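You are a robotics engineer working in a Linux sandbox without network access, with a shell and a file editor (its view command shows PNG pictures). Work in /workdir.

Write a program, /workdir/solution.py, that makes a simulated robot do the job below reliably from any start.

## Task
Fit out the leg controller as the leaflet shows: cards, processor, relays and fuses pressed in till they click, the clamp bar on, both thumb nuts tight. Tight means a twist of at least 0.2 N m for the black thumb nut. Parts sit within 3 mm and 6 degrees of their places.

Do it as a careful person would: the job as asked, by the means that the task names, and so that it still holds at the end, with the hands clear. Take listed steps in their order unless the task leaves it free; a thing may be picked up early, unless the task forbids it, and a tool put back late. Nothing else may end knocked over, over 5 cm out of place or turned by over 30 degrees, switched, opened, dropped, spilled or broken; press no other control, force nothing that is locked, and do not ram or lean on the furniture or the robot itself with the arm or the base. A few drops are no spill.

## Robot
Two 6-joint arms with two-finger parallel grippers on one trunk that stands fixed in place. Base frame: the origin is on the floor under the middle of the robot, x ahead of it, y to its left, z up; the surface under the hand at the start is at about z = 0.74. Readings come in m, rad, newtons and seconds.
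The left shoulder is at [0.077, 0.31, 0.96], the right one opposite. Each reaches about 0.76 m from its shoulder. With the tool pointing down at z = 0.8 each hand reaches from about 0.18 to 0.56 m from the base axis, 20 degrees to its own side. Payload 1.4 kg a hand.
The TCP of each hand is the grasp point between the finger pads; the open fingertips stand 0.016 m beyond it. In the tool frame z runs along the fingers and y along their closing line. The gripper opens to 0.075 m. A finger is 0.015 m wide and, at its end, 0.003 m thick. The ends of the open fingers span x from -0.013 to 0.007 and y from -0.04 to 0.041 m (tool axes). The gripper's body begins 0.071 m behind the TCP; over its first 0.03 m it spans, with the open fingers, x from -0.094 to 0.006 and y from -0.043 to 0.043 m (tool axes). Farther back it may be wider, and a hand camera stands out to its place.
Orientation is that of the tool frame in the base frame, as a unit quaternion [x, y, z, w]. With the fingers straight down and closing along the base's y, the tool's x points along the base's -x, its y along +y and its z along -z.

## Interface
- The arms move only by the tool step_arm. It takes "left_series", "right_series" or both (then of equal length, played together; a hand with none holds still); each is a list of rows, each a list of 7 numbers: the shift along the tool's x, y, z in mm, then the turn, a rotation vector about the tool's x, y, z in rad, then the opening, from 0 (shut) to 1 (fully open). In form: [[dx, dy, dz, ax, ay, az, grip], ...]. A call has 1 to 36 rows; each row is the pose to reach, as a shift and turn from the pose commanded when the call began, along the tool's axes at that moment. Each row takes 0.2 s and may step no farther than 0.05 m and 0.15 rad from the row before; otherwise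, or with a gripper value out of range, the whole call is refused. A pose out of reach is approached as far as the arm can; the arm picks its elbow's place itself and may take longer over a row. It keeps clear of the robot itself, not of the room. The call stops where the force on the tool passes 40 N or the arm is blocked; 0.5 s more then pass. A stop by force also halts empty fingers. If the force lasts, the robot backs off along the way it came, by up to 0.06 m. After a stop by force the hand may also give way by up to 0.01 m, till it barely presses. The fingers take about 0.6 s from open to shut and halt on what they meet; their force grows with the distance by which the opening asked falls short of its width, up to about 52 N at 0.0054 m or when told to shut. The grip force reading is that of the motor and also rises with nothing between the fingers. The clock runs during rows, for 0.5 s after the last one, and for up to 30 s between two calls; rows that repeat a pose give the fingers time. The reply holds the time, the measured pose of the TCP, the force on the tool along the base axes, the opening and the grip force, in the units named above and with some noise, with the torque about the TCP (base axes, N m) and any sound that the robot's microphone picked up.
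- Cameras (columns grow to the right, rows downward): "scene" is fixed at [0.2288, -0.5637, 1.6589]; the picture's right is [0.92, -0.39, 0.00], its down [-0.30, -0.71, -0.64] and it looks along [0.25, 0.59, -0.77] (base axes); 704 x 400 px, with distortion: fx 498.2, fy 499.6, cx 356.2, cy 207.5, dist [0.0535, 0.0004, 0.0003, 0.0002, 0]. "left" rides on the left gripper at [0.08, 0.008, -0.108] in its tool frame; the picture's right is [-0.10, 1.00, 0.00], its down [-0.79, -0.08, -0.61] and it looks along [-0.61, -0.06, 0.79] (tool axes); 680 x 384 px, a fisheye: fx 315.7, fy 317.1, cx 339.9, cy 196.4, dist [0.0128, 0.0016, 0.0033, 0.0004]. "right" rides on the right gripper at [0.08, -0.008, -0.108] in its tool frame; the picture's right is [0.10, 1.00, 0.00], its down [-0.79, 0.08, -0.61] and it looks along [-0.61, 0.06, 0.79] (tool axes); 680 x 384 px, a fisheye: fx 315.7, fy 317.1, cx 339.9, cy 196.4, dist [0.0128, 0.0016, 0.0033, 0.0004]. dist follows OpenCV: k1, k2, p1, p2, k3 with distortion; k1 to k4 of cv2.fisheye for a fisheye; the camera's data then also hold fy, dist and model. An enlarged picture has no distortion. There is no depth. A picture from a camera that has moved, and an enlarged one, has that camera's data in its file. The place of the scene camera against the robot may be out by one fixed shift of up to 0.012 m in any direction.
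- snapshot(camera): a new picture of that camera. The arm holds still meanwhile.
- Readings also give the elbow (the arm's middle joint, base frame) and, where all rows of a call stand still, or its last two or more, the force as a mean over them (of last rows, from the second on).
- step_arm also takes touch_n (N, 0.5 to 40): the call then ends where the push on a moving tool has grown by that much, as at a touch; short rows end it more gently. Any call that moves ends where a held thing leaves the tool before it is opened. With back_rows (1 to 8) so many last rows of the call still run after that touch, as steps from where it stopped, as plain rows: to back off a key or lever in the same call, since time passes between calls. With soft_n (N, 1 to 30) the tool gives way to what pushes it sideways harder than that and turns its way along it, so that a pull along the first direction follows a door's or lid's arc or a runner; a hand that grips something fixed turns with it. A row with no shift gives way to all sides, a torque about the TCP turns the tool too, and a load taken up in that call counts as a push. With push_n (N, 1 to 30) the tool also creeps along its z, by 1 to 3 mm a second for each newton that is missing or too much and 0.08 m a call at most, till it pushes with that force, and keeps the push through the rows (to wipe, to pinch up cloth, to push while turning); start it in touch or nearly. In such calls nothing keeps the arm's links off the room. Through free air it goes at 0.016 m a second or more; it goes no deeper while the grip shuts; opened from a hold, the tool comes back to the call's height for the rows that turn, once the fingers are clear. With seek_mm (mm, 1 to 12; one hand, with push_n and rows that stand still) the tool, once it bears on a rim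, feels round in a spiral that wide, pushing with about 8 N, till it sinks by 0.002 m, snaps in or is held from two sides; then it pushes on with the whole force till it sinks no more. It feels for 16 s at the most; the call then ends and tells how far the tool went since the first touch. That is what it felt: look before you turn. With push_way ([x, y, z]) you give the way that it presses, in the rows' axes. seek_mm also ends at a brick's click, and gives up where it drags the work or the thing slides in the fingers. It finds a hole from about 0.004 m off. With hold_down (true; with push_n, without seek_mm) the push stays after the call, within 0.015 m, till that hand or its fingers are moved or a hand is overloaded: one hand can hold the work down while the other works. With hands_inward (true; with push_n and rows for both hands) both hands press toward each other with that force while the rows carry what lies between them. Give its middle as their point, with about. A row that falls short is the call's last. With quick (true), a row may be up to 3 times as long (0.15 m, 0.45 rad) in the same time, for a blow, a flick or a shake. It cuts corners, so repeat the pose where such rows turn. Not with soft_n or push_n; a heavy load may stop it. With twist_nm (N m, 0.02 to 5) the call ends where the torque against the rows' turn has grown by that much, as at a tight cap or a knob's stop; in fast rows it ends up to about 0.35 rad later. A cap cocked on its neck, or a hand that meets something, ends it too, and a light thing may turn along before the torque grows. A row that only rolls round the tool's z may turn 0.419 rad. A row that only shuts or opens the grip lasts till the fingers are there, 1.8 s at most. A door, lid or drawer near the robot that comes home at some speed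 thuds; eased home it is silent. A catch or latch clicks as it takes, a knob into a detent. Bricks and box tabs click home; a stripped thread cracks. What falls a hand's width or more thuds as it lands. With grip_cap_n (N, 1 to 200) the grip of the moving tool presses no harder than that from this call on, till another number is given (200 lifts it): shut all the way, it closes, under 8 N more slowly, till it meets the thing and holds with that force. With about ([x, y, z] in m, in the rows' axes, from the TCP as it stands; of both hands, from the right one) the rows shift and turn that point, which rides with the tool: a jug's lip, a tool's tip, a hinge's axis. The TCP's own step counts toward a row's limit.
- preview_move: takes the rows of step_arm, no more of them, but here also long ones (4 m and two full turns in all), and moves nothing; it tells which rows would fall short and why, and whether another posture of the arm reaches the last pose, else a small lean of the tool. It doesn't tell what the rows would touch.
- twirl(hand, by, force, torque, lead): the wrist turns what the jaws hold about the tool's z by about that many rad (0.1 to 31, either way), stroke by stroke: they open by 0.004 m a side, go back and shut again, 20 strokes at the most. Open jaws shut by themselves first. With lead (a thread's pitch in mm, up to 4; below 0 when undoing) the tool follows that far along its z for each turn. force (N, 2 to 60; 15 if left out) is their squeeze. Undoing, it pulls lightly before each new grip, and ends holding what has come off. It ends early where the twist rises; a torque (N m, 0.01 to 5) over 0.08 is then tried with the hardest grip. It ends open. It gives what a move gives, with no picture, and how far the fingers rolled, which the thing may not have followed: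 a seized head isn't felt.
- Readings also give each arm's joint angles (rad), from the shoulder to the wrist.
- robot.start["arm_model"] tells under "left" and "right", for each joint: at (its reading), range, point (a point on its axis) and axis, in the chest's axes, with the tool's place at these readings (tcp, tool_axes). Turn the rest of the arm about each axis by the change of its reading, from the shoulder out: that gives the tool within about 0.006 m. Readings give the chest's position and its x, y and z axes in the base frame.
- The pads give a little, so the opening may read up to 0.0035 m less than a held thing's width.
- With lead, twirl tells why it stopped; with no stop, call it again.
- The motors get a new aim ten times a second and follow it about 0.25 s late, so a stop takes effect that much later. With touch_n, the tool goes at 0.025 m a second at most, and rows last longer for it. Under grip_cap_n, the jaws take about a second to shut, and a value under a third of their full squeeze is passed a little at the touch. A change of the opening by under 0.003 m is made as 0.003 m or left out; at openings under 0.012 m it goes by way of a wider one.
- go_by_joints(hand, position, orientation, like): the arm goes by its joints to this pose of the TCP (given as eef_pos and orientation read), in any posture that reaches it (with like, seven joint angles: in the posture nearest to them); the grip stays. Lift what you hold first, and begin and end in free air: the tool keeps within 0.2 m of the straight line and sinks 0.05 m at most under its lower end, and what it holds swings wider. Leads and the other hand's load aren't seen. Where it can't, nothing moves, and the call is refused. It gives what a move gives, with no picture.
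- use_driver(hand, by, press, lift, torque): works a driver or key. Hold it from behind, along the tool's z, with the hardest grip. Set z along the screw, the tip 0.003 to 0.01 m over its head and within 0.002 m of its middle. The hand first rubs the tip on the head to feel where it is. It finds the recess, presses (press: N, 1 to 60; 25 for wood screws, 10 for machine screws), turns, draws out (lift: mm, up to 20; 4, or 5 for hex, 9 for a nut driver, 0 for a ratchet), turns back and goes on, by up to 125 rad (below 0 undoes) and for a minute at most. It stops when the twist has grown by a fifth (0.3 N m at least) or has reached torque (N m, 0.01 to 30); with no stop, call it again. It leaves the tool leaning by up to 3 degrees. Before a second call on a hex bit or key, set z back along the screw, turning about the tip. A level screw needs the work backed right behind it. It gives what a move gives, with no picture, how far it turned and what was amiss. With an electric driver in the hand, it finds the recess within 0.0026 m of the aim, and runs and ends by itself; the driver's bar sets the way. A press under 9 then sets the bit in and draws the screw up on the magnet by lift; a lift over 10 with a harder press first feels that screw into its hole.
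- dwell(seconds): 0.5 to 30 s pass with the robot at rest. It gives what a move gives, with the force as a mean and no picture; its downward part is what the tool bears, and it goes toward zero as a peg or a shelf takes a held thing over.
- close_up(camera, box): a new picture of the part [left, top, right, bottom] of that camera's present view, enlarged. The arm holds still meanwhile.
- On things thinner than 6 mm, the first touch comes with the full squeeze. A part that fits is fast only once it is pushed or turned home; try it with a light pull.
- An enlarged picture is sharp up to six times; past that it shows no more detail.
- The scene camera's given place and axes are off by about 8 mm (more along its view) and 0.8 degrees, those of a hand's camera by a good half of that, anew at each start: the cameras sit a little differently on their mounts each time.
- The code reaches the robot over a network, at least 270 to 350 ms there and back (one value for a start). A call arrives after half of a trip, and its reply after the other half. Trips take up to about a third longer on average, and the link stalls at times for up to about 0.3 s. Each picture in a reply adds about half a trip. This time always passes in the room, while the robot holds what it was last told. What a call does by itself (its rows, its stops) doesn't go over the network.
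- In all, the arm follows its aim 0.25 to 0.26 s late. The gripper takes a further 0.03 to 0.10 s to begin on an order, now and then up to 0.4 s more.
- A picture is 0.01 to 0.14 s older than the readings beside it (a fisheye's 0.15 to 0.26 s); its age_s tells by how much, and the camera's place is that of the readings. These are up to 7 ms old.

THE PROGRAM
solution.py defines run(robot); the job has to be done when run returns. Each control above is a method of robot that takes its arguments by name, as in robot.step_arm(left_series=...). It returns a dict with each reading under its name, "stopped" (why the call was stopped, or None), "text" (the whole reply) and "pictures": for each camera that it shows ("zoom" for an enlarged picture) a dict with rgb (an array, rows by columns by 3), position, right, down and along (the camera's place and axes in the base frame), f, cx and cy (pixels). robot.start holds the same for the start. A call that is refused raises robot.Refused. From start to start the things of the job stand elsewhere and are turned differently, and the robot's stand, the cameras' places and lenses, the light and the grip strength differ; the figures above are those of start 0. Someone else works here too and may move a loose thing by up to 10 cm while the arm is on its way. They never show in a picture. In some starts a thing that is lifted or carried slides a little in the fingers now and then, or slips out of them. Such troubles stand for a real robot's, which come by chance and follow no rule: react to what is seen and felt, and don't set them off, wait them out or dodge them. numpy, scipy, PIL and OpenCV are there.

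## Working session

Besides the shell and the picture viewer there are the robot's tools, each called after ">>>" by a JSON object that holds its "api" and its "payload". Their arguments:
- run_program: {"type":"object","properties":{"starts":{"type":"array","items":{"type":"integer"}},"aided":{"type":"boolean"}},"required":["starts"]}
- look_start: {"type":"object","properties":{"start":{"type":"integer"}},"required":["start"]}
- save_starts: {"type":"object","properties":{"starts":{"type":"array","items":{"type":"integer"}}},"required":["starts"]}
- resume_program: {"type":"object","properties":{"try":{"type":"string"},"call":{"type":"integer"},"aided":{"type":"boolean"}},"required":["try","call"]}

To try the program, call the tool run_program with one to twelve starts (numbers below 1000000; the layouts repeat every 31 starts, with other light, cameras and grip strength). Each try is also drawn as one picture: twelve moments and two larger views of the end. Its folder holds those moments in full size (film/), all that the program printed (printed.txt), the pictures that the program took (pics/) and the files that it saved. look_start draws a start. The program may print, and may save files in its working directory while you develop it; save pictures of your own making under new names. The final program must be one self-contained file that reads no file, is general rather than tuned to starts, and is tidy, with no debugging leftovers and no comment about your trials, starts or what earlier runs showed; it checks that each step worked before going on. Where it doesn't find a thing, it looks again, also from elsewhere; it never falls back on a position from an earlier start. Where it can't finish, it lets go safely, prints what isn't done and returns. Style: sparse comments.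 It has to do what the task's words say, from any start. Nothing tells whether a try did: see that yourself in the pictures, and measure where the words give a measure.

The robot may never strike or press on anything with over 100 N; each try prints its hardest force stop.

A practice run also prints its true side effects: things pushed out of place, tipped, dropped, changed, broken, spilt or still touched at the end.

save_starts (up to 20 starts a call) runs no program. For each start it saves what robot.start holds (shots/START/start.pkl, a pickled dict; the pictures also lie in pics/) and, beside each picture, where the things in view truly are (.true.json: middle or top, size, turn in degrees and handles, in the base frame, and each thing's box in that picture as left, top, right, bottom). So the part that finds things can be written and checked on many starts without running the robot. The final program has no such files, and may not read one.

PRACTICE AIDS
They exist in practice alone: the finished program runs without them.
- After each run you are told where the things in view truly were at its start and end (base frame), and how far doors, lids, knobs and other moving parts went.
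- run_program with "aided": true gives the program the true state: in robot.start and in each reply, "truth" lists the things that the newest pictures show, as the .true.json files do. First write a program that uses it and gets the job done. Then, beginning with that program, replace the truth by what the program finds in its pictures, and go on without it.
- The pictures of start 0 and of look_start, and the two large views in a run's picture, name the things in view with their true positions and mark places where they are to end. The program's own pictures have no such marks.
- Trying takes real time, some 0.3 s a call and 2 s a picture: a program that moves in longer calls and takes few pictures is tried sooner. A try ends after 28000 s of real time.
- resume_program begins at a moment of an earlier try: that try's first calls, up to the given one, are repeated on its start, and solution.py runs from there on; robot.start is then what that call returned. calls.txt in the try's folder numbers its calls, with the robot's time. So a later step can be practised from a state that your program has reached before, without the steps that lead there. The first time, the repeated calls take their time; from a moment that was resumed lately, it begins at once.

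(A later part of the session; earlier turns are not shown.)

>>> {"api": "run_program", "payload": {"starts": [3,9,14,6,7,10], "aided": true}}

```text
start 3: the program ran to its end; ended at 2701 s after 1223 calls; force stops 0; side effects: none; picture: runs/045_start3/film.png
truly, at the start (base frame, m): leg controller chassis middle [0.528, 0.135, 0.785], turned -172.0 degrees; orange clamp bar middle [0.53, 0.385, 0.763], turned -85.0 degrees; purple motor card middle [0.457, 0.46, 0.775], turned -85.0 degrees; purple motor card middle [0.462, 0.405, 0.775], turned -85.0 degrees; purple motor card middle [0.467, 0.351, 0.776], turned -85.0 degrees; purple motor card middle [0.447, 0.324, 0.762], turned 95.0 degrees; yellow blade fuse middle [0.49, -0.317, 0.75], turned -94.0 degrees; green blade fuse middle [0.523, -0.16, 0.755], turned 2.0 degrees; orange blade fuse middle [0.592, -0.256, 0.755], turned 164.0 degrees; red blade fuse middle [0.55, -0.065, 0.755], turned 90.0 degrees; blue power relay middle [0.469, -0.235, 0.762], turned -17.0 degrees; blue power relay middle [0.583, -0.209, 0.762], turned 32.0 degrees; red processor module middle [0.555, -0.108, 0.764], turned -90.0 degrees; black thumb nut middle [0.576, 0.483, 0.758], turned 104.0 degrees; black thumb nut middle [0.431, 0.515, 0.753], turned -176.0 degrees; motor card board middle [0.522, 0.385, 0.753], turned -85.0 degrees
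truly, at the end (base frame, m): leg controller chassis middle [0.527, 0.136, 0.785], turned -172.0 degrees; orange clamp bar middle [0.533, 0.094, 0.814], turned -172.0 degrees; purple motor card middle [0.513, 0.091, 0.787], turned -172.0 degrees; purple motor card middle [0.477, 0.087, 0.787], turned -172.0 degrees; purple motor card middle [0.584, 0.101, 0.787], turned -172.0 degrees; purple motor card middle [0.548, 0.096, 0.787], turned -172.0 degrees; yellow blade fuse middle [0.623, 0.187, 0.78], turned 8.0 degrees; green blade fuse middle [0.597, 0.184, 0.78], turned 8.0 degrees; orange blade fuse middle [0.572, 0.18, 0.78], turned -172.0 degrees; red blade fuse middle [0.546, 0.176, 0.78], turned 8.0 degrees; blue power relay middle [0.461, 0.165, 0.781], turned 8.0 degrees; blue power relay middle [0.423, 0.16, 0.781], turned -172.0 degrees; red processor module middle [0.504, 0.171, 0.776], turned -172.0 degrees; black thumb nut middle [0.434, 0.081, 0.825], turned 47.0 degrees; black thumb nut middle [0.632, 0.107, 0.825], turned 3.0 degrees; motor card board middle [0.521, 0.385, 0.753], turned -84.0 degrees

start 9: the program ran to its end; ended at 2399 s after 1107 calls; force stops 0; side effects: none; picture: runs/045_start9/film.png
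truly, at the start (base frame, m): leg controller chassis middle [0.52, 0.05, 0.785], turned -90.0 degrees; orange clamp bar middle [0.554, 0.328, 0.763], turned -89.0 degrees; purple motor card middle [0.487, 0.409, 0.775], turned -89.0 degrees; purple motor card middle [0.488, 0.353, 0.775], turned -89.0 degrees; purple motor card middle [0.489, 0.297, 0.775], turned -89.0 degrees; purple motor card middle [0.49, 0.241, 0.775], turned -89.0 degrees; yellow blade fuse middle [0.451, -0.292, 0.755], turned -77.0 degrees; green blade fuse middle [0.483, -0.093, 0.75], turned 93.0 degrees; orange blade fuse middle [0.48, -0.379, 0.744], turned -85.0 degrees; red blade fuse middle [0.462, -0.232, 0.755], turned -27.0 degrees; blue power relay middle [0.507, -0.312, 0.762], turned 175.0 degrees; blue power relay middle [0.561, -0.369, 0.755], turned -102.0 degrees; red processor module middle [0.533, -0.202, 0.765], turned -170.0 degrees; black thumb nut middle [0.601, 0.418, 0.758], turned -11.0 degrees; black thumb nut middle [0.595, 0.32, 0.758], turned -176.0 degrees; motor card board middle [0.546, 0.328, 0.753], turned -89.0 degrees
truly, at the end (base frame, m): leg controller chassis middle [0.521, 0.05, 0.785], turned -90.0 degrees; orange clamp bar middle [0.563, 0.05, 0.814], turned -90.0 degrees; purple motor card middle [0.562, 0.101, 0.787], turned -90.0 degrees; purple motor card middle [0.563, 0.065, 0.787], turned -90.0 degrees; purple motor card middle [0.563, 0.029, 0.787], turned -90.0 degrees; purple motor card middle [0.563, -0.007, 0.787], turned -90.0 degrees; yellow blade fuse middle [0.483, 0.152, 0.78], turned -90.0 degrees; green blade fuse middle [0.483, 0.126, 0.78], turned -90.0 degrees; orange blade fuse middle [0.482, 0.1, 0.78], turned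 90.0 degrees; red blade fuse middle [0.483, 0.074, 0.78], turned -90.0 degrees; blue power relay middle [0.483, -0.012, 0.781], turned -90.0 degrees; blue power relay middle [0.483, -0.05, 0.781], turned 90.0 degrees; red processor module middle [0.483, 0.032, 0.776], turned -90.0 degrees; black thumb nut middle [0.563, -0.05, 0.825], turned -68.0 degrees; black thumb nut middle [0.563, 0.15, 0.825], turned 19.0 degrees; motor card board middle [0.546, 0.328, 0.753], turned -89.0 degrees

start 14: the program ran to its end; ended at 2966 s after 1319 calls; force stops 0; side effects: none; picture: runs/045_start14/film.png
truly, at the start (base frame, m): leg controller chassis middle [0.518, 0.067, 0.785], turned -1.0 degrees; orange clamp bar middle [0.545, 0.345, 0.763], turned -79.0 degrees; purple motor card middle [0.465, 0.413, 0.775], turned -79.0 degrees; purple motor card middle [0.476, 0.358, 0.775], turned -79.0 degrees; purple motor card middle [0.46, 0.321, 0.763], turned -79.0 degrees; purple motor card middle [0.503, 0.214, 0.756], turned 174.0 degrees; yellow blade fuse middle [0.518, -0.28, 0.755], turned 28.0 degrees; green blade fuse middle [0.48, -0.065, 0.744], turned -105.0 degrees; orange blade fuse middle [0.745, -0.345, 0.744], turned -167.0 degrees; red blade fuse middle [0.484, -0.179, 0.755], turned -8.0 degrees; blue power relay middle [0.573, -0.206, 0.762], turned 150.0 degrees; blue power relay middle [0.401, -0.209, 0.754], turned 170.0 degrees; red processor module middle [0.522, -0.097, 0.76], turned 23.0 degrees; black thumb nut middle [0.45, 0.448, 0.758], turned -66.0 degrees; black thumb nut middle [0.63, 0.226, 0.751], turned 162.0 degrees; motor card board middle [0.537, 0.344, 0.753], turned -79.0 degrees
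truly, at the end (base frame, m): leg controller chassis middle [0.518, 0.067, 0.785], turned -1.0 degrees; orange clamp bar middle [0.519, 0.109, 0.814], turned 179.0 degrees; purple motor card middle [0.467, 0.11, 0.787], turned -1.0 degrees; purple motor card middle [0.503, 0.11, 0.787], turned -1.0 degrees; purple motor card middle [0.539, 0.109, 0.787], turned -1.0 degrees; purple motor card middle [0.575, 0.108, 0.787], turned -1.0 degrees; yellow blade fuse middle [0.415, 0.031, 0.78], turned 179.0 degrees; green blade fuse middle [0.441, 0.031, 0.78], turned -1.0 degrees; orange blade fuse middle [0.467, 0.03, 0.78], turned 179.0 degrees; red blade fuse middle [0.493, 0.029, 0.78], turned 179.0 degrees; blue power relay middle [0.579, 0.029, 0.781], turned -1.0 degrees; blue power relay middle [0.617, 0.028, 0.782], turned 179.0 degrees; red processor module middle [0.535, 0.029, 0.776], turned -1.0 degrees; black thumb nut middle [0.418, 0.111, 0.825], turned -174.0 degrees; black thumb nut middle [0.618, 0.108, 0.825], turned 110.0 degrees; motor card board middle [0.537, 0.344, 0.753], turned -79.0 degrees

start 6: the program ran to its end; ended at 3542 s after 1529 calls; force stops 0; side effects: none; picture: runs/045_start6/film.png
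truly, at the start (base frame, m): leg controller chassis middle [0.473, 0.051, 0.785], turned 76.0 degrees; orange clamp bar middle [0.538, 0.33, 0.763], turned -90.0 degrees; purple motor card middle [0.472, 0.412, 0.775], turned -90.0 degrees; purple motor card middle [0.472, 0.356, 0.775], turned -90.0 degrees; purple motor card middle [0.472, 0.3, 0.775], turned -90.0 degrees; purple motor card middle [0.419, 0.28, 0.753], turned 165.0 degrees; yellow blade fuse middle [0.434, -0.294, 0.755], turned -63.0 degrees; green blade fuse middle [0.478, -0.115, 0.755], turned 88.0 degrees; orange blade fuse middle [0.643, -0.051, 0.756], turned 151.0 degrees; red blade fuse middle [0.539, -0.223, 0.767], turned 145.0 degrees; blue power relay middle [0.584, -0.21, 0.762], turned 107.0 degrees; blue power relay middle [0.573, -0.275, 0.762], turned -31.0 degrees; red processor module middle [0.554, -0.158, 0.764], turned -90.0 degrees; black thumb nut middle [0.645, 0.265, 0.747], turned 139.0 degrees; black thumb nut middle [0.588, 0.275, 0.758], turned -90.0 degrees; motor card board middle [0.53, 0.33, 0.753], turned -90.0 degrees
truly, at the end (base frame, m): leg controller chassis middle [0.472, 0.052, 0.785], turned 75.0 degrees; orange clamp bar middle [0.431, 0.062, 0.814], turned -104.0 degrees; purple motor card middle [0.427, 0.047, 0.787], turned 75.0 degrees; purple motor card middle [0.436, 0.082, 0.787], turned 75.0 degrees; purple motor card middle [0.445, 0.117, 0.787], turned 75.0 degrees; purple motor card middle [0.418, 0.012, 0.787], turned 75.0 degrees; yellow blade fuse middle [0.483, -0.057, 0.78], turned -105.0 degrees; green blade fuse middle [0.489, -0.031, 0.78], turned -105.0 degrees; orange blade fuse middle [0.496, -0.006, 0.78], turned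 75.0 degrees; red blade fuse middle [0.502, 0.019, 0.78], turned 75.0 degrees; blue power relay middle [0.534, 0.139, 0.782], turned 75.0 degrees; blue power relay middle [0.524, 0.102, 0.781], turned 75.0 degrees; red processor module middle [0.513, 0.059, 0.776], turned 75.0 degrees; black thumb nut middle [0.456, 0.159, 0.825], turned 75.0 degrees; black thumb nut middle [0.406, -0.035, 0.825], turned 39.0 degrees; motor card board middle [0.529, 0.33, 0.753], turned -90.0 degrees

start 7: the program ran to its end; ended at 1003 s after 521 calls; force stops 0; side effects: ctl relay is still touched; picture: runs/045_start7/film.png
truly, at the start (base frame, m): leg controller chassis middle [0.506, 0.054, 0.785], turned 171.0 degrees; orange clamp bar middle [0.517, 0.329, 0.763], turned -88.0 degrees; purple motor card middle [0.449, 0.408, 0.775], turned -88.0 degrees; purple motor card middle [0.45, 0.352, 0.775], turned -88.0 degrees; purple motor card middle [0.452, 0.296, 0.775], turned -88.0 degrees; purple motor card middle [0.437, 0.27, 0.76], turned 91.0 degrees; yellow blade fuse middle [0.536, -0.269, 0.755], turned 50.0 degrees; green blade fuse middle [0.489, -0.108, 0.755], turned 91.0 degrees; orange blade fuse middle [0.605, -0.262, 0.755], turned -19.0 degrees; red blade fuse middle [0.553, -0.194, 0.755], turned 41.0 degrees; blue power relay middle [0.503, -0.345, 0.762], turned -111.0 degrees; blue power relay middle [0.6, -0.32, 0.762], turned -48.0 degrees; red processor module middle [0.556, -0.115, 0.762], turned -125.0 degrees; black thumb nut middle [0.574, 0.32, 0.758], turned -76.0 degrees; black thumb nut middle [0.585, 0.41, 0.758], turned -73.0 degrees; motor card board middle [0.509, 0.328, 0.753], turned -88.0 degrees
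truly, at the end (base frame, m): leg controller chassis middle [0.506, 0.054, 0.785], turned 171.0 degrees; orange clamp bar middle [0.517, 0.329, 0.763], turned -88.0 degrees; purple motor card middle [0.479, 0.016, 0.787], turned 171.0 degrees; purple motor card middle [0.55, 0.005, 0.787], turned 171.0 degrees; purple motor card middle [0.444, 0.021, 0.787], turned 171.0 degrees; purple motor card middle [0.515, 0.011, 0.787], turned 171.0 degrees; yellow blade fuse middle [0.536, -0.269, 0.755], turned 50.0 degrees; green blade fuse middle [0.489, -0.108, 0.755], turned 91.0 degrees; orange blade fuse middle [0.605, -0.262, 0.755], turned -19.0 degrees; red blade fuse middle [0.553, -0.194, 0.755], turned 41.0 degrees; blue power relay middle [0.45, 0.101, 0.781], turned 171.0 degrees; blue power relay middle [0.327, -0.125, 1.114], turned -62.0 degrees; red processor module middle [0.494, 0.095, 0.776], turned 171.0 degrees; black thumb nut middle [0.574, 0.32, 0.758], turned -76.0 degrees; black thumb nut middle [0.585, 0.41, 0.758], turned -73.0 degrees; fuse and relay board middle [0.53, -0.23, 0.753], turned -90.0 degrees

start 10: the program ran to its end; ended at 2613 s after 1140 calls; force stops 1, the hardest at 40 N; side effects: none; picture: runs/045_start10/film.png
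truly, at the start (base frame, m): leg controller chassis middle [0.513, 0.055, 0.785], turned 85.0 degrees; orange clamp bar middle [0.533, 0.338, 0.763], turned -84.0 degrees; purple motor card middle [0.459, 0.412, 0.775], turned -84.0 degrees; purple motor card middle [0.465, 0.356, 0.775], turned -84.0 degrees; purple motor card middle [0.47, 0.301, 0.775], turned -84.0 degrees; purple motor card middle [0.476, 0.245, 0.775], turned -84.0 degrees; yellow blade fuse middle [0.504, -0.3, 0.755], turned -131.0 degrees; green blade fuse middle [0.514, -0.193, 0.755], turned 7.0 degrees; orange blade fuse middle [0.429, -0.33, 0.75], turned -176.0 degrees; red blade fuse middle [0.455, -0.177, 0.755], turned 0.0 degrees; blue power relay middle [0.568, -0.338, 0.762], turned -79.0 degrees; blue power relay middle [0.571, -0.191, 0.762], turned -7.0 degrees; red processor module middle [0.547, -0.115, 0.762], turned 84.0 degrees; black thumb nut middle [0.632, 0.446, 0.747], turned -73.0 degrees; black thumb nut middle [0.423, 0.245, 0.75], turned 111.0 degrees; fuse and relay board middle [0.534, -0.229, 0.753], turned -85.0 degrees
truly, at the end (base frame, m): leg controller chassis middle [0.511, 0.055, 0.785], turned 85.0 degrees; orange clamp bar middle [0.469, 0.058, 0.814], turned -95.0 degrees; purple motor card middle [0.471, 0.08, 0.787], turned 85.0 degrees; purple motor card middle [0.467, 0.044, 0.787], turned 85.0 degrees; purple motor card middle [0.474, 0.115, 0.787], turned 85.0 degrees; purple motor card middle [0.464, 0.008, 0.787], turned 85.0 degrees; yellow blade fuse middle [0.539, -0.05, 0.78], turned -95.0 degrees; green blade fuse middle [0.541, -0.024, 0.78], turned -95.0 degrees; orange blade fuse middle [0.544, 0.002, 0.78], turned -95.0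 degrees; red blade fuse middle [0.546, 0.028, 0.78], turned -95.0 degrees; blue power relay middle [0.554, 0.114, 0.781], turned -95.0 degrees; blue power relay middle [0.557, 0.151, 0.781], turned 85.0 degrees; red processor module middle [0.55, 0.07, 0.776], turned 85.0 degrees; black thumb nut middle [0.46, -0.041, 0.825], turned -178.0 degrees; black thumb nut middle [0.478, 0.159, 0.825], turned 74.0 degrees; motor card board middle [0.525, 0.337, 0.753], turned -84.0 degrees
```

```bash
cd /workdir && dev/sm 045 60
```

```text
== 045_start10: 75 114 151 189 320 377 433 510 565 666 723 766 949 1139  2145s
 724 TROUBLE Trouble the left arm was stopped in row 2 (left hand): the force on the tool passed its limit at 40 N (the readings are from after the st
 945 twists [0.32, 0.42, 0.5]
1135 twists [0.18, 0.26, 0.36, 0.47, 0.53]
1140 END []
== 045_start14: 76 115 213 292 334 389 450 509 610 688 743 778 957 1318  2465s
 522 TROUBLE Lost the orange fuse is not where it was 
 953 twists [0.34, 0.39, 0.45]
 980 TROUBLE Lost the thumb nut is not where it was 
1013 TROUBLE Lost the thumb nut is not where it was 
1314 twists [0.28, 0.38, 0.41]
1319 END []
== 045_start3: 72 110 146 223 289 477 534 589 646 705 763 800 971 1222  2264s
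 430 TROUBLE Trouble the relay does not find its slots 
 967 twists [0.29, 0.46, 0.48]
1218 twists [0.22, 0.3, 0.33, 0.22, 0.3, 0.45, 0.48]
1223 END []
== 045_start6: 74 110 148 205 277 334 391 431 512 1069 1128 1167 1348 1528  3337s
 653 TROUBLE Trouble the green fuse does not find its slots 
 756 TROUBLE Trouble the green fuse does not find its slots 
 862 TROUBLE Trouble the green fuse does not find its slots 
 968 TROUBLE Trouble the green fuse does not find its slots 
1006 TROUBLE Trouble the green fuse does not show as expected 
1344 twists [0.14, 0.34, 0.44, 0.48]
1524 twists [0.27, 0.34, 0.42, 0.52]
1529 END []
== 045_start7: 70 106 143 197 232 327  575s
 362 TROUBLE Trouble the right arm was stopped short 
 367 TROUBLE Trouble the right arm was stopped short 
 368 TROUBLE Trouble the left arm was stopped short 
 373 TROUBLE Trouble the right arm was stopped short 
 374 TROUBLE Trouble the left arm was stopped short 
 379 TROUBLE Trouble the right arm was stopped short 
 380 TROUBLE Trouble the left arm was stopped short 
 385 TROUBLE Trouble the right arm was stopped short 
 386 TROUBLE Trouble the left arm was stopped short 
 391 TROUBLE Trouble the right arm was stopped short 
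 396 TROUBLE Trouble the right arm was stopped short 
 401 TROUBLE Trouble the right arm was stopped short 
 406 TROUBLE Trouble the right arm was stopped short 
 411 TROUBLE Trouble the right arm was stopped short 
 416 TROUBLE Trouble the right arm was stopped short 
 421 TROUBLE Trouble the right arm was stopped short 
 426 TROUBLE Trouble the right arm was stopped short 
 431 TROUBLE Trouble the right arm was stopped short 
 431 Giving up: the right arm was stopped short
 436 TROUBLE Trouble the right arm was stopped short 
 441 TROUBLE Trouble the right arm was stopped short 
 446 TROUBLE Trouble the right arm was stopped short 
 451 TROUBLE Trouble the right arm was stopped short 
 456 TROUBLE Trouble the right arm was stopped short 
 461 TROUBLE Trouble the right arm was stopped short 
 466 TROUBLE Trouble the right arm was stopped short 
 471 TROUBLE Trouble the right arm was stopped short 
 476 TROUBLE Trouble the right arm was stopped short 
 481 TROUBLE Trouble the right arm was stopped short 
 486 TROUBLE Trouble the right arm was stopped short 
 491 TROUBLE Trouble the right arm was stopped short 
 496 TROUBLE Trouble the right arm was stopped short 
 501 TROUBLE Trouble the right arm was stopped short 
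 506 TROUBLE Trouble the right arm was stopped short 
 511 TROUBLE Trouble the right arm was stopped short 
 516 TROUBLE Trouble the right arm was stopped short 
 521 TROUBLE Trouble the right arm was stopped short 
 521 Giving up: the right arm was stopped short
 521 END ['relay', 'red fuse', 'orange fuse', 'green fuse', 'yellow fuse', 'clamp bar', 'thumb nut', 'thumb nut']
== 045_start9: 91 127 162 198 240 296 353 412 469 527 602 675 864 1106  2008s
 628 TROUBLE Trouble the right arm was stopped short 
 860 twists [0.3, 0.44, 0.51]
1102 twists [0.23, 0.25, 0.32, 0.25, 0.41, 0.58]
1107 END []
```

```bash
cd /workdir && cat src/40_arm.py src/60_moves.py
```

```text
# ---------------------------------------------------------------- the arms

HANDS = ('left', 'right')
SIDE = {'left': 1, 'right': -1}
DOWN = np.diag([-1.0, 1.0, -1.0])
FULL_GAP = 75.0
BASE_PLAY = 0.15 * DEG
JOINT_STIFFNESS = np.array([80, 80, 80, 10, 10, 10]) * 1000.0    # N mm / rad


class Trouble(Exception):
    """A step did not work as meant."""


class Awkward(Trouble):
    """A part cannot be fitted as it is held."""


class Lost(Trouble):
    """A part is no longer at `point`."""

    def __init__(self, text, point=None):
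        super().__init__(text)
        self.point = point


def camera_pose(picture):
    u, _, v = np.linalg.svd(np.column_stack([picture['right'], picture['down'], picture['along']]))
    return pose(u @ v, np.array(picture['position']) * 1000)


def tool_pose(reply, hand):
    return pose(Rotation.from_quat(reply[hand + '_orientation']).as_matrix(),
                np.array(reply[hand + '_eef_pos']) * 1000)


class Estimate:
    """A Kalman filter over both arms' errors and the places of the things that lie flat on the table.

    Per arm: joint offsets, a shift of the whole arm, a shift of the tool, and the joints' passing play.
    """
    OFFSET, SHIFT, TOOL, PLAY = slice(0, 6), slice(6, 9), slice(9, 12), slice(12, 18)
    PLAY_SD = np.array([0.1, 0.15, 0.25, 0.25, 0.15, 0.12]) * DEG
    BEND_SD = np.r_[np.array([0.05, 0.1, 0.1, 0.2, 0.15, 0.1]) * DEG, 1.0, 1.0, 1.2]
    MARKS = (CHASSIS, CARD_BOARD, FUSE_BOARD)

    def __init__(self):
        arm = np.r_[np.array([1, 1.2, 1.2, 3, 2, 4]) * DEG, 10, 10, 5, 1, 0.5, 1, self.PLAY_SD]
        self.x = np.zeros(45)
        self.P = np.diag(np.r_[arm, arm, np.ones(9)] ** 2)
        self.found = {}
        self.touched = False

    @staticmethod
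    def of_arm(hand):
        return 18 * HANDS.index(hand) + np.arange(18)

    def of_mark(self, model):
        return 36 + 3 * self.MARKS.index(model) + np.arange(3)

    def place(self, model):
        turn, x, y = self.x[self.of_mark(model)]
        return pose(rot(EZ * turn), [x, y, TABLE])

    def add(self, model, T):
        i = self.of_mark(model)
        self.x[i] = yaw_of(T), T[0, 3], T[1, 3]
        self.fix(model)
        self.P[i, i] = (10 * DEG) ** 2, 40 ** 2, 40 ** 2
        self.found[model] = True

    def loosen(self, model, shift, turn):
        i = self.of_mark(model)
        self.P[i, i] += np.array([turn * DEG, shift, shift]) ** 2

    def touch(self):
        """Work on the chassis may have shifted it."""
        self.touched = True
        self.loosen(CHASSIS, 0.5, 0.15)

    def fix(self, model):
        i = self.of_mark(model)
        self.P[i], self.P[:, i] = 0, 0

    def moved(self, hand, change):
        """After a move the joints' play is partly new, and the arm bends a little otherwise."""
        i = self.of_arm(hand)[:self.SHIFT.stop]
        self.P[i, i] += self.BEND_SD ** 2 * min(np.abs(change).max(), 1.0)
        i = self.of_arm(hand)[self.PLAY]
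        keep = np.exp(-(np.abs(change) + 0.002) / 0.03)
        self.x[i] *= keep
        self.P[i] *= keep[:, None]
        self.P[:, i] *= keep
        self.P[i, i] += self.PLAY_SD ** 2 * (1 - keep ** 2)

    def jacobian(self, model, hand, q, at):
        """How a mark seems to turn about `at` and to shift, for each error, as that hand's camera sees it."""
        T, points, axes = fk(hand, q)
        J = np.zeros((6, len(self.x)))
        arm, (turn, x, y) = self.of_arm(hand), self.of_mark(model)
        J[:, arm[self.OFFSET]] = J[:, arm[self.PLAY]] = -np.vstack([axes.T, np.cross(axes, at - points).T])
        J[3:, arm[self.SHIFT]], J[3:, arm[self.TOOL]] = -np.eye(3), -T[:3, :3]
        J[2, turn], J[3:, turn] = 1, np.cross(EZ, at - self.place(model)[:3, 3])
        J[3, x] = J[4, y] = 1
        return J

    def update(self, J, error, noise):
        S = J @ self.P @ J.T + noise
        K = self.P @ J.T @ np.linalg.inv(S)
        self.x += K @ error
        self.P -= K @ S @ K.T
        self.P = (self.P + self.P.T) / 2


class Arm:
    def __init__(self, robot, hand, estimate):
        self.robot, self.hand, self.estimate = robot, hand, estimate
        self.reading = self.aim = tool_pose(robot.start, hand)
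        self.q = ik(hand, self.reading)[0]
        self.slack = 0.0
        self.mount = self.given_mount = inv(self.reading) @ camera_pose(robot.start['pictures'][hand])
        self.take(robot.start)
        self.opening = FULL_GAP
        self.heard = ''
        self.gain = np.ones(3)
        self.settled = self.adrift = False
        self.part = None

    def take(self, reply):
        self.gap = reply[self.hand + '_finger_gap'] * 1000
        self.angles = reply[self.hand + '_joint angles']
        self.force = np.array(reply.get(self.hand + '_mean force', reply[self.hand + '_contact_force']))
        self.twist = reply[self.hand + '_wrist_torque'][2]
        self.note(tool_pose(reply, self.hand))

    def note(self, reading):
        q = ik(self.hand, reading)[0]
        self.slack = float(np.clip(self.slack - (q[0] - self.q[0]), -BASE_PLAY, BASE_PLAY))
        self.reading, self.q = reading, q

    def joint_error(self):
        x = self.estimate.x[self.estimate.of_arm(self.hand)]
        return x[Estimate.OFFSET] + x[Estimate.PLAY] + [self.slack, 0, 0, 0, 0, 0]

    def pose_at(self, q):
        """Where the tool truly is at these joint readings."""
        x = self.estimate.x[self.estimate.of_arm(self.hand)]
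        T = fk(self.hand, q + self.joint_error())[0]
        return shifted(T, x[Estimate.SHIFT] + T[:3, :3] @ x[Estimate.TOOL])

    @property
    def pose(self):
        return self.pose_at(self.q)

    def joints(self, poses):
        """The joint readings that put the tool truly at these poses, and their margins."""
        x = self.estimate.x[self.estimate.of_arm(self.hand)]
        R, p = poses[:, :3, :3], poses[:, :3, 3]
        q, margin = ik_many(self.hand, R, p - x[Estimate.SHIFT] - R @ x[Estimate.TOOL], self.joint_error())
        return q, margin

    def joints_at(self, T):
        q, margin = self.joints(T[None])
        return q[0], float(margin[0])

    def command(self, T):
        return fk(self.hand, self.joints_at(T)[0])[0]

    def rows(self, aims):
        back = inv(self.aim)
        grip = float(np.clip(self.opening / FULL_GAP, 0, 1))
        return [[*map(float, np.r_[(back @ T)[:3, 3], rotvec((back @ T)[:3, :3])]), grip] for T in aims]

    def after(self, reply, aim):
        """Take in the reply to a move; gives why it was stopped, if it was."""
        before = self.q
        self.take(reply)
        self.heard += str(reply.get('heard') or '')
        stopped = reply['stopped'] or ('stopped short' if 'hand out of reach' in reply['text'] else None)
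        self.aim = self.reading if stopped else aim
        if stopped:
            self.adrift = 'is now the measured one' not in stopped
        self.estimate.moved(self.hand, self.q - before)
        DEBUG and (stopped or reply.get('heard')) and print('      !', stopped, reply.get('heard'))
        return stopped

    def send(self, aims, **options):
        return self.after(self.robot.step_arm(**{self.hand + '_series': self.rows(aims)}, **options), aims[-1])

    def play(self, aims, **options):
        """Run through commanded poses, in as many calls as it takes."""
        for i in range(0, len(aims), 36):
            stopped = self.send(aims[i:i + 36], **options)
            if stopped:
                raise Trouble(f'the {self.hand} arm was {stopped}')

    def straight(self, goal, pace, start=None):
        start = self.aim if start is None else start
        n = int(max(norm(goal[:3, 3] - start[:3, 3]) / pace, angle(goal[:3, :3], start[:3, :3]) / min(0.12, pace / 60)))
        return [between(start, goal, (i + 1) / (n + 1)) for i in range(n + 1)]

    @property
    def empty(self):
        return self.gap < 2.5

    @property
    def lead(self):
        return self.aim[:3, 3] - self.reading[:3, 3]

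    def glide(self, T, stride, pace, within=1.0, tries=2):
        """Go to the true pose T in strides, each of which makes up for sag and friction; False if held up."""
        start, last, free = self.pose, self.q, None
        n = int(norm(T[:3, 3] - start[:3, 3]) / stride) + 1
        for k in range(1, n + tries + 1):
            q = self.joints_at(between(start, T, min(k / n, 1)))[0]
            goal = fk(self.hand, ik(self.hand, self.aim)[0] + q - last + 0.75 * (last - self.q))[0]
            self.play(self.straight(goal, pace if k < n else pace / 2) + [goal])
            last, free = q, self.lead if free is None else free
            DEBUG > 1 and print('        glide', k, n, (self.pose[:3, 3] - between(start, T, min(k / n, 1))[:3, 3]).round(1), self.lead.round(1))
            if norm(self.lead - free) > 10:
                return False
            if k >= n and norm(self.pose[:3, 3] - T[:3, 3]) < within:
                break
        return True

    def feel(self, force, width):
        """Bear down and feel round for a hole; the command, which creeps meanwhile, is then set anew."""
        self.send([self.aim] * 2, push_n=force, seek_mm=width, push_way=[float(c) for c in -self.aim[2, :3]])
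        self.aim = self.reading
        self.anchor()

    def pressing(self, T, force, at):
        """The command with which the tool, held at T, pushes down on the point `at` with that force."""
        q, force = self.joints_at(T)[0], -force * EZ
        torques = jacobian(self.hand, q).T @ np.r_[force, np.cross(at - T[:3, 3], force)]
        return fk(self.hand, q + torques / JOINT_STIFFNESS)[0]

    def push(self, T, force, at):
        goal = self.pressing(T, force, at)
        self.play(self.straight(goal, 6) + [goal] * 2)

    def thrust(self, T, force, at):
        """Press down hard and ease off again in one call: the arm bends too far to be left so."""
        start, goal = self.aim, self.pressing(T, force, at)
        pace = max(9, norm(goal[:3, 3] - start[:3, 3]) / 16)
        return not self.send(self.straight(goal, pace) + [goal] * 4 + self.straight(start, 25, goal))

    def relax(self):
        self.play(self.straight(self.reading, 8) + [self.reading])

    def anchor(self):
        """Give the present aim as an absolute pose, where the robot may have changed the command by itself."""
        position, orientation = self.aim[:3, 3] / 1000, Rotation.from_matrix(self.aim[:3, :3]).as_quat()
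        try:
            reply = self.robot.go_by_joints(hand=self.hand, position=position.tolist(),
                                            orientation=orientation.tolist(), like=self.angles)
            self.adrift = False
            self.after(reply, self.aim)
        except self.robot.Refused:
            self.adrift = True
        DEBUG and print('      anchored', self.lead.round(1), round(angle(self.aim[:3, :3], self.reading[:3, :3]) / DEG, 1))

    def sweep(self, goals, hold=0):
        """Move joint by joint through the given joint readings, slowing down at the end."""
        if self.adrift:
            self.anchor()
        way = [ik(self.hand, self.aim)[0]]
        for goal in goals:
            way += list(np.linspace(way[-1], goal, int(np.abs(goal - way[-1]).max() / 0.008) + 2)[1:])
        poses = [fk(self.hand, q)[0] for q in way[::-1]]
        aims, pace = [poses[0]], 0.12
        for T in poses[1:-1]:
            if max(norm(T[:3, 3] - aims[-1][:3, 3]) / 34, angle(T[:3, :3], aims[-1][:3, :3]) / 0.115) > pace:
                aims.append(T)
                pace = min(1.0, pace * 1.8)
        self.play(aims[::-1] + aims[:1] * hold)
        if self.adrift or norm(self.lead) > 14:
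            self.anchor()

    def grip(self, opening, cap=200):
        self.opening = min(opening, FULL_GAP)
        self.play([self.aim], grip_cap_n=cap)

    def screens(self):
        return [(gripper_model(round(self.gap * 2) / 2), inv(self.mount))]

    def look(self, point=None, radius=None):
        """An enlarged picture of what lies within `radius` of a point, or of all that the camera can give."""
        uv, half = np.array([340.0, 194.0]), 190
        if point is not None:
            v = apply(inv(self.pose @ self.mount), point)
            uv += 316 * math.atan2(math.hypot(v[0], v[1]), v[2]) * unit(v[:2])
            half = int(np.clip(316 * math.atan2(radius, norm(v)), 57, 190))
        u, v = np.clip(uv, half, [680 - half, 384 - half])
        reply = self.robot.close_up(camera=self.hand, box=[int(c) for c in (u - half, v - half, u + half, v + half)])
        self.heard += str(reply.get('heard') or '')
        picture = reply['pictures']['zoom']
        self.given = camera_pose(picture)
        self.note(self.given @ inv(self.given_mount))
        view = View(picture, self.pose @ self.mount, self.gain, self.screens())
        view.arm, view.q = self, self.q
        if point is not None:
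            view.distance = min(view.distance, norm(point - view.T[:3, 3]))
        return view

    def calibrate(self):
        """Find where the camera truly sits by looking at the open fingers."""
        self.opening = FULL_GAP
        self.play([self.aim] * 6)
        reading = self.reading
        view = self.look()
        self.given_mount = inv(reading) @ self.given
        self.note(reading)
        view.T, view.screens = self.mount, []
        fit = fit_pose(gripper_model(round(self.gap, 1)), np.eye(4), [view], error=14, held=stiffness(0.5, 6), count=500)
        if fit.quality > 0.5:
            self.mount = inv(fit.T) @ self.mount
        return fit.quality > 0.5

    def correct(self, model, fit, view, pull=None):
        """Take a fit of a mark into the estimate; `pull` is the information that drew the fit to its known place."""
        known = self.estimate.place(model)
        centre = apply(known, model.centre)
        J = self.estimate.jacobian(model, self.hand, view.q + self.joint_error(), centre)
        noise = np.linalg.inv(fit.info + stiffness(30, 300))
        off = np.r_[rotvec(fit.T[:3, :3] @ known[:3, :3].T), fit.centre - centre]
        if pull is not None:
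            off += noise @ pull @ off
        floor = stiffness(0.03, 0.05) if model is CHASSIS else stiffness(0.3, 0.4)
        self.estimate.update(J, off, noise + np.linalg.inv(floor))
        view.T = self.pose_at(view.q) @ self.mount

    def locate(self, model, view, others=()):
        """Correct the estimate, and the view's pose, by a mark as the view shows it."""
        known = self.estimate.place(model)
        centre = apply(known, model.centre)
        J = self.estimate.jacobian(model, self.hand, view.q + self.joint_error(), centre)
        doubt = J @ self.estimate.P @ J.T
        error = 3 * math.sqrt(np.trace(doubt[3:, 3:]) / 2 + np.trace(doubt[:3, :3]) * 50 ** 2)
        held = np.linalg.inv(doubt * 4)
        fit = fit_pose(model, known, [view], others, np.clip(error, 2.5, 16), held=held, count=500)
        if model is CHASSIS and fit.quality < 0.45 and fit.seen > 100 and self.estimate.touched:
            starts = [shifted(known, [x, y, 0]) for x in (-14, -7, 0, 7, 14) for y in (-14, -7, 0, 7, 14)]
            pushed = best_fit(model, starts, [view], others, 6, held=stiffness([0.4, 0.4, 3], [6, 6, 1.5]), count=400)
            DEBUG and print('      pushed?', round(fit.quality, 2), round(pushed.quality, 2), (pushed.centre - centre).round(1))
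            if pushed.quality > max(fit.quality + 0.1, 0.42) and pushed.seen > 100:
                self.estimate.loosen(model, 12, 3)
                self.correct(model, pushed, view)
                return pushed
        if fit.quality > (0.28 if model is CHASSIS else 0.4) and fit.seen > 50:
            self.correct(model, fit, view, held)
        return fit
# ---------------------------------------------------------------- getting about, and looking round

PARKED = {hand: ik(hand, pose(DOWN, [270, SIDE[hand] * 450, 980]))[0] for hand in HANDS}
UNKNOWN = Model([box((350, 800), (-600, 600), (TABLE, TABLE + STUD_TOP), 'mat')])
SURVEY = [(500, 30), (430, 110), (610, 110), (610, 300), (430, 300), (430, 490), (610, 490)]


class Scout:
    def __init__(self, robot):
        self.robot, self.world = robot, World()
        self.arms = [Arm(robot, hand, self.world.estimate) for hand in HANDS]
        self.failed = {kind: [] for kind in KINDS}
        self.random = np.random.default_rng(0)
        self.surveyed, self.trouble = False, None

    def other(self, arm):
        return self.arms[1 - self.arms.index(arm)]

    def release(self, arm):
        part, arm.part = arm.part, None
        if part:
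            part.T, part.arm = part.pose, None

    def lose(self, part, how):
        if part.arm:
            self.release(part.arm)
        self.world.parts.remove(part)
        raise Lost(f'the {part.kind.name} {how}', part.centre)

    def heights(self, *without):
        things = self.world.things([*without, *(arm.part for arm in self.arms)])
        return Heights(things if self.world.parts else things + [(UNKNOWN, np.eye(4))])

    def clearances(self, arm, heights, way):
        """How far the hand and its load stay from everything, along a way through joint readings."""
        qs = np.vstack([np.linspace(a, b, int(np.abs(b - a).max() / 0.04) + 2) for a, b in zip(way, way[1:])])
        poses = np.array([arm.pose_at(q) for q in qs])
        pts = hand_at(poses, max(arm.gap, arm.opening), HAND_POINTS)
        if arm.part:
            pts = np.concatenate([pts, spread(poses @ arm.part.held, arm.part.model.wire(8.0))], 1)
        other = self.other(arm)
        finger, body = hand_distance(apply(inv(other.pose), pts), other.gap)
        links = np.array([arm_links(arm.hand, q) for q in qs])[:, :, None] - arm_links(other.hand, other.q)
        free = np.minimum.reduce([heights.above(pts, 14), finger, body, pts[..., 0] - 90]).min(1)
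        if other.part:
            free = np.minimum(free, np.linalg.norm(pts - other.part.centre, axis=2).min(1) - 15)
        return np.minimum(free, np.linalg.norm(links, axis=3).min((1, 2)) - 100), poses[:, :3, 3]

    def travel(self, arm, goal, hold=3):
        """Go to the given joint readings, over and round all that is in the way."""
        heights, start, up = self.heights(), ik(arm.hand, arm.aim)[0], np.array([0, -1.0, 0, 0, 0, 0])
        ways = [[start, goal]]
        for d in (0.12, 0.25, 0.45):
            ways += [[start, (start + goal) / 2 + d * up, goal], [start, start + d * up, goal + d * up, goal]]
        back = [arm.joints_at(backed(arm.pose_at(q), 60)) for q in (start, goal)]
        (out, _), (back_in, _) = [(q, m) if m > 0 else (end, 0) for (q, m), end in zip(back, (start, goal))]
        for d in (0, 0.25, 0.45):
            ways.append([start, out, out + d * up, back_in + d * up, back_in, goal])
        ways.append([start, out, out + 0.3 * up, PARKED[arm.hand], back_in + 0.3 * up, back_in, goal])
        shortfalls = []
        for way in ways:
            free, path = self.clearances(arm, heights, way)
            need = np.minimum.reduce([np.full(len(free), 22.0)] + [
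                free[k] - 2 + 0.2 * np.linalg.norm(path - path[k], axis=1) for k in (0, -1)])
            shortfalls.append((need - free).max())
            if shortfalls[-1] <= 0:
                break
        DEBUG and len(shortfalls) > 1 and print('      way', np.round(shortfalls))
        if min(shortfalls) > 14 or free[-1] < -12:
            raise Trouble(f'the {arm.hand} arm has no free way')
        arm.sweep(ways[int(np.argmin(shortfalls))][1:], hold)

    def go(self, arm, T, hold=3):
        q, margin = arm.joints_at(T)
        if margin < -0.02:
            raise Trouble(f'a place is out of the {arm.hand} arm\'s reach')
        self.travel(arm, q, hold)

    def park(self, arm):
        if np.abs(arm.q - PARKED[arm.hand]).max() > 0.15:
            self.travel(arm, PARKED[arm.hand], hold=0)

    def look(self, arm, point=None, radius=None):
        view = arm.look(point, radius)
        self.world.take_bearings(view)
        return view

    def view_of(self, point, distance, radius=None, earlier=(), arms=None):
        """Take a picture of a place with the free hand that is best put for it."""
        heights, eyes = self.heights(), [view.T[:3, 3] for view in earlier]
        options = [(*vantage(arm, heights, point, distance, eyes), arm) for arm in arms or self.arms if not arm.part]
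        q, _, arm = min(options, key=lambda o: o[1] - 0.005 * SIDE[o[2].hand] * point[1])
        if q is None:
            raise Trouble('a place cannot be looked at')
        self.park(self.other(arm))
        arm.opening = FULL_GAP
        self.travel(arm, q)
        return self.look(arm, point, radius) if radius else self.look(arm)

    def ready(self):
        """Learn where each camera sits, and clear the table."""
        unsure = [arm for arm in self.arms if not arm.calibrate()]
        for arm in self.arms:
            self.park(arm)
        for arm in unsure:
            for x, y in SURVEY[::-1]:
                self.view_of(np.array([x, SIDE[arm.hand] * y, TABLE]), 320, arms=[arm])
                if arm.calibrate():
                    break
            self.park(arm)

    def survey(self):
        """Look over the whole bench, each time from other places, and note what is found."""
        world, views, wander = self.world, [], 50 * self.surveyed
        self.surveyed = True
        for arm in sorted(self.arms, key=lambda a: -np.abs(a.q - PARKED[a.hand]).max()):
            for k, (x, y) in enumerate(SURVEY):
                point = np.append([x, SIDE[arm.hand] * y] + wander * self.random.uniform(-1, 1, 2), TABLE + 15)
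                views.append(self.view_of(point, 320 if k else 370, earlier=views[-1:] * (wander > 0), arms=[arm]))
                for board in (CARD_BOARD, FUSE_BOARD):
                    if arm.settled and board not in world.estimate.found:
                        world.find_mark(board, views[-1])
        if not all(arm.settled for arm in self.arms):
            raise Trouble('the chassis was not found')
        world.estimate.fix(CHASSIS)
        world.review(views)
        if not world.fixtures:
            world.find_leaflet(views)
        world.refresh(views)
        world.find_parts(views, *BENCH)

    def search_near(self, point, reach):
        views = []
        for x, y in ((-1, 0), (0, 1), (1, 0), (0, -1)):
            views.append(self.view_of(np.append(point[:2] + 0.4 * reach * np.array([x, y]), TABLE + 15),
                                      200 + reach, earlier=views))
        self.world.refresh(views)
        self.world.find_parts(views, point[:2] - reach - 40, point[:2] + reach + 40)

    def inspect(self, part):
        """Look at a loose part closely from several sides, till it is sure how it lies."""
        world, views, kind = self.world, [], part.kind
        centre = part.centre
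        while len(views) < 2 or (len(views) < 4 and (found.score < 0.35 or found.doubt > 0.88)):
            views.append(self.view_of(centre, 170 + part.model.radius, 45 + part.model.radius, views))
            if len(views) > 1:
                others = world.things([part], centre, 50 + part.model.radius)
                if kind is BARS:
                    found = world.refine(kind, part.T, views, others, 8)
                    found.doubt = 0
                else:
                    found = world.recognise(kind, centre, views, others, [part.T])
                DEBUG and print('    inspect', kind.name, round(found.score, 2), round(found.doubt, 2), fmt(found.T), round(kind.turn(found.T, part.T) / DEG), (found.centre - centre).round(1))
                if found.score < 0.1:
                    break
        if found.score < 0.22:
            self.lose(part, 'is not where it was')
        part.T, part.score = found.T, found.score
        world.refresh(views, [part])
        world.find_parts(views, centre[:2] - 70, centre[:2] + 70)
```

```bash
cd /workdir && W=220 dev/lg 045_start7 325 372 | head -70; sed -n 355,372p runs/045_start7/calls.txt | cut -c1-400
```

```text
 327 time relay 575 57
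 332 inspect relay 0.7 0.61 [613.2 -324.7 763.4]r[-38.3 -84.4 -39.2] 0 [ 0.8 -0. 1.1]
 332 plan relay 4.8 ('right', '[17.3 0. 12.1]r[-0. -120. -0.]', 28.0, '[605.1 -315.6 779.6]r[63.7 137.3 -16.2]')
 342 miss [-1.3 -1.1 -0.1]
 343 shut 26.9 28.0
 346 bring right inf 3.8 ('[0. 3. 31.]r[127.3 127.3 -0. ]', '[450.4 -107.9 855.1]r[15.7 -35.5 -52.8]')
 359 miss [ 0.3 -0. -1.1]
 360 shut 21.1 22.0
 362 ! stopped short None
 362 TROUBLE Trouble the right arm was stopped short 
 367 ! stopped short None
 367 TROUBLE Trouble the right arm was stopped short 
 368 ! stopped short None
 368 TROUBLE Trouble the left arm was stopped short 
355 773.8 s step_arm
356 775.4 s step_arm
357 777.5 s step_arm
358 778.7 s step_arm
359 780.0 s step_arm
360 781.3 s step_arm
361 782.5 s step_arm
362 783.6 s step_arm
363 784.9 s step_arm
364 787.7 s step_arm
365 789.0 s step_arm
366 790.2 s step_arm
367 793.0 s step_arm
368 794.1 s step_arm
369 795.4 s step_arm
370 798.1 s step_arm
371 799.4 s step_arm
372 800.6 s step_arm
```

```bash
cd /workdir && cat dev/tx.py dev/rec.py dev/x.py dev/re.py; cat src/10_geom.py | sed -n 60,159p
```

```text
# python3 -m dev.tx RUN hand n... : texts, tool poses and rows
from dev.re import *
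run,h=sys.argv[1:3]
L=[e for e in load(run,False) if e[1]!='note']
for n in map(int,sys.argv[3:]):
    _,name,k,r=L[n]
    rows=k.get(h+'_series')
    print(n,name,np.round(rows[-1],2) if rows else '', 'q',r.get(h+'_joint angles'),'tq',r.get(h+'_wrist_torque'))
    print('   ',' | '.join(l for l in r['text'].split('\n') if not l.startswith(('left_','right_','chest','clock')))[:600])
import pickle as _pk, time as _time, os as _os
np.set_printoptions(precision=2, suppress=True, linewidth=170)
class Rec:
    def __init__(s, robot, pics=True):
        s.robot = robot; s.start = robot.start; s.Refused = robot.Refused
        s.f = open('log.pk', 'wb'); s.n = 0; s.pics = pics; s.F = None; s.truth = []
        s.put('start', {}, robot.start)
    def put(s, name, k, r):
        r = dict(r)
        P = {}
        for c, p in (r.get('pictures') or {}).items():
            p = dict(p)
            rgb = p.pop('rgb')
            if s.pics: p['png'] = cv2.imencode('.jpg', rgb[..., ::-1], [cv2.IMWRITE_JPEG_QUALITY, 98, cv2.IMWRITE_JPEG_SAMPLING_FACTOR, cv2.IMWRITE_JPEG_SAMPLING_FACTOR_444])[1]
            P[c] = p
        r['pictures'] = P
        _pk.dump((s.n, name, k, r), s.f); s.f.flush()
    def note(s, k, **r):
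        _pk.dump((s.n, 'note', k, r), s.f); s.f.flush()
    def __getattr__(s, name):
        fn = getattr(s.robot, name)
        def call(**k):
            if name == 'close_up' and s.F is not None:
                _os.makedirs('st', exist_ok=True); save(s, f'st/{s.n}.pk', F=s.F)
            r = fn(**k); s.n += 1
            s.truth = r.get('truth') or s.truth
            s.put(name, k, r)
            return r
        return call
def rpose(r, h):
    return pose(Rotation.from_quat(r[h + '_orientation']).as_matrix(), np.array(r[h + '_eef_pos']) * 1000)
def _named():
    out = {}
    for k, v in list(globals().items()):
        if isinstance(v, dict) and k.isupper():
            out.update({f'{k}:{j}': w for j, w in v.items() if type(w).__name__ in ('Model', 'Kind')})
        elif isinstance(v, list) and k == 'FUSE_KINDS':
            out.update({f'{k}:{j}': w for j, w in enumerate(v)})
        elif type(v).__name__ in ('Model', 'Kind') or (isinstance(v, type) and v.__module__ == Rec.__module__): out[k] = v
    return out
def save(robot, name, **k):
    ids = {id(v): n for n, v in _named().items()}; ids[id(robot)] = 'ROBOT'
    class P(_pk.Pickler):
        def persistent_id(s, o):
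            if type(o).__name__ == 'View': return 'NONE'
            if isinstance(o, dict) and 'pictures' in o and o['pictures']: return 'NONE'
            return ids.get(id(o))
    with open(name if '.' in name else f'/workdir/tmp/{name}.pk', 'wb') as f: P(f).dump(k)
def restore(robot, name):
    G = _named(); G['ROBOT'] = robot; G['NONE'] = None
    class U(_pk.Unpickler):
        def persistent_load(s, n): return G[n]
    return U(open(name if '.' in name else f'/workdir/tmp/{name}.pk', 'rb')).load()
DEBUG = True
def fmt(T): return f'{T[:3, 3].round(1)}r{(rotvec(T[:3, :3]) / DEG).round(1)}'.replace('  ', ' ').replace('[ ', '[')
_print = print
_DBG = []
def print(*a):
    if not _DBG: _DBG.append(open('dbg.txt', 'w') if 'runs/' in _os.getcwd() else __import__('sys').stdout)
    _print(f'{REC[0].n if REC else 0:4d}', *a, flush=True, file=_DBG[0])
REC = []
def point(robot, **k):
    save(robot, f'ck{robot.n}.pk', **k); print('CHECKPOINT', robot.n)
import traceback
def res(robot, run, n):
    robot = Rec(robot); REC.append(robot); robot.n = n
    F = robot.F = restore(robot, f'/workdir/runs/{run}/st/{n}.pk')['F']
    return robot, F
def TRUTH(F, name):
    return [(t['centre'], t['yaw'], t['tilt']) for t in F.robot.truth if name in t['name'] and 'board' not in t['name']]
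from dev.vis import *
import sol,glob,io,pickle
exec(open('/workdir/dev/rec.py').read().replace("class Rec:","class Rec:"),sol.__dict__); exec(open('/workdir/dev/x.py').read(),sol.__dict__)
class Replay:
    def __init__(s,run,n):
        s.L=[e for e in load(run,False) if e[1]!='note']; s.n=n; s.start=s.L[0][3]
    def __getattr__(s,name):
        def call(**k):
            s.n+=1; e=s.L[s.n]; assert e[0]==s.n and e[1]==name,(s.n,e[1],name)
            for p in e[3].get('pictures',{}).values(): rgb(p)
            return e[3]
        return call
def runname(p): return glob.glob(f'/workdir/runs/{p}')[0].split('/')[-1]
def state(run,n):
    r=Replay(run,n); d=sol.restore(r,(glob.glob(f'/workdir/runs/{run}/ck{n}.pk')+[f'/workdir/runs/{run}/st/{n}.pk'])[0]); sol.REC[:]=[r]; return r,d
    T = np.zeros((len(R), 4, 4))
    T[:, :3, :3], T[:, :3, 3], T[:, 3, 3] = R, p, 1
    return T


def backed(T, d):
    """A tool pose drawn back along its fingers."""
    return T @ pose(None, [0, 0, -d])


def shifted(T, d):
    return pose(T[:3, :3], T[:3, 3] + d)


def turned(T, w, about):
    R = rot(w)
    return pose(R @ T[:3, :3], R @ (T[:3, 3] - about) + about)


def between(A, B, s):
    w = rotvec(A[:3, :3].T @ B[:3, :3])
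    return pose(A[:3, :3] @ rot(w * s), A[:3, 3] + (B[:3, 3] - A[:3, 3]) * s)


def yaw_of(T):
    return math.atan2(T[1, 0], T[0, 0])


def wrap(a):
    return (a + math.pi) % (2 * math.pi) - math.pi


def frame(z, y):
    z = unit(z)
    y = unit(y - z * np.dot(y, z))
    return np.column_stack([np.cross(y, z), y, z])


# ---------------------------------------------------------------- kinematics

ARM_BASE = {'left': np.array([60., 300., 960.]), 'right': np.array([60., -300., 960.])}
SHOULDER, UPPER, FORE, ELBOW_BEND, WRIST = 20.0, 264.0, 252.3, 0.2402, 74.0
TCP_IN_WRIST = np.array([44.0, 0.0, 166.3])
Q_LOW = np.array([-2.4, -1.536, 0.035, -1.536, -1.536, -2.059])
Q_HIGH = np.array([2.4, 2.059, 2.75, 1.536, 1.536, 2.059])


def ik_many(hand, R, p, offset=0.0):
    """Joint angles for n tool poses, and how far (rad) each stays from the arm's limits."""
    W = p - R @ TCP_IN_WRIST - ARM_BASE[hand]
    az = np.arctan2(W[:, 1], W[:, 0])
    c, s = np.cos(az), np.sin(az)
    x, z = R[:, :, 0], R[:, :, 2]
    zr, zn = z[:, 0] * c + z[:, 1] * s, z[:, 1] * c - z[:, 0] * s
    pitch = np.arctan2(zr, z[:, 2]) % (2 * math.pi)
    pitch = np.where(pitch > 5.5, pitch - 2 * math.pi, pitch)
    sp, cp = np.sin(pitch), np.cos(pitch)
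    x0 = np.column_stack([cp * c, cp * s, -sp])
    roll = np.arctan2((np.cross(x0, x) * z).sum(1), (x0 * x).sum(1))
    r = np.hypot(W[:, 0], W[:, 1]) - WRIST * sp - SHOULDER
    h = W[:, 2] - WRIST * cp
    d = np.hypot(r, h)
    bend = np.arccos(np.clip((d * d - UPPER ** 2 - FORE ** 2) / (2 * UPPER * FORE), -1, 1))
    q2 = np.arctan2(r, h) - np.arctan2(FORE * np.sin(bend), UPPER + FORE * np.cos(bend))
    q3 = bend + ELBOW_BEND
    q = np.column_stack([az, q2, q3, pitch - q2 - q3, np.arcsin(np.clip(zn, -1, 1)), roll]) - offset
    margin = np.minimum(q - Q_LOW, Q_HIGH - q).min(1)
    return q, np.minimum(margin, np.minimum((UPPER + FORE - d - 2) / 80, q[:, 2] - ELBOW_BEND - 0.15))


def ik(hand, T):
    q, margin = ik_many(hand, T[None, :3, :3], T[None, :3, 3])
    return q[0], float(margin[0])


def fk(hand, q):
    """The tool's pose, and each joint's point and axis."""
    radial = np.array([math.cos(q[0]), math.sin(q[0]), 0])
    side = np.array([-radial[1], radial[0], 0])

    def along(a):
        return radial * math.sin(a) + EZ * math.cos(a)

    shoulder = ARM_BASE[hand] + SHOULDER * radial
    elbow = shoulder + UPPER * along(q[1])
    wrist = elbow + FORE * along(q[1] + q[2] - ELBOW_BEND)
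    d = along(q[1] + q[2] + q[3])
    centre = wrist + WRIST * d
    z = d * math.cos(q[4]) + side * math.sin(q[4])
    x0 = along(q[1] + q[2] + q[3] + math.pi / 2)
    y0 = side * math.cos(q[4]) - d * math.sin(q[4])
    c, s = math.cos(q[5]), math.sin(q[5])
    R = np.column_stack([x0 * c + y0 * s, y0 * c - x0 * s, z])
    points = np.array([ARM_BASE[hand], shoulder, elbow, wrist, centre, centre])
    return pose(R, centre + R @ TCP_IN_WRIST), points, np.array([EZ, side, side, side, -x0, z])


def jacobian(hand, q):
    T, points, axes = fk(hand, q)
    return np.vstack([np.cross(axes, T[:3, 3] - points).T, axes.T])
```

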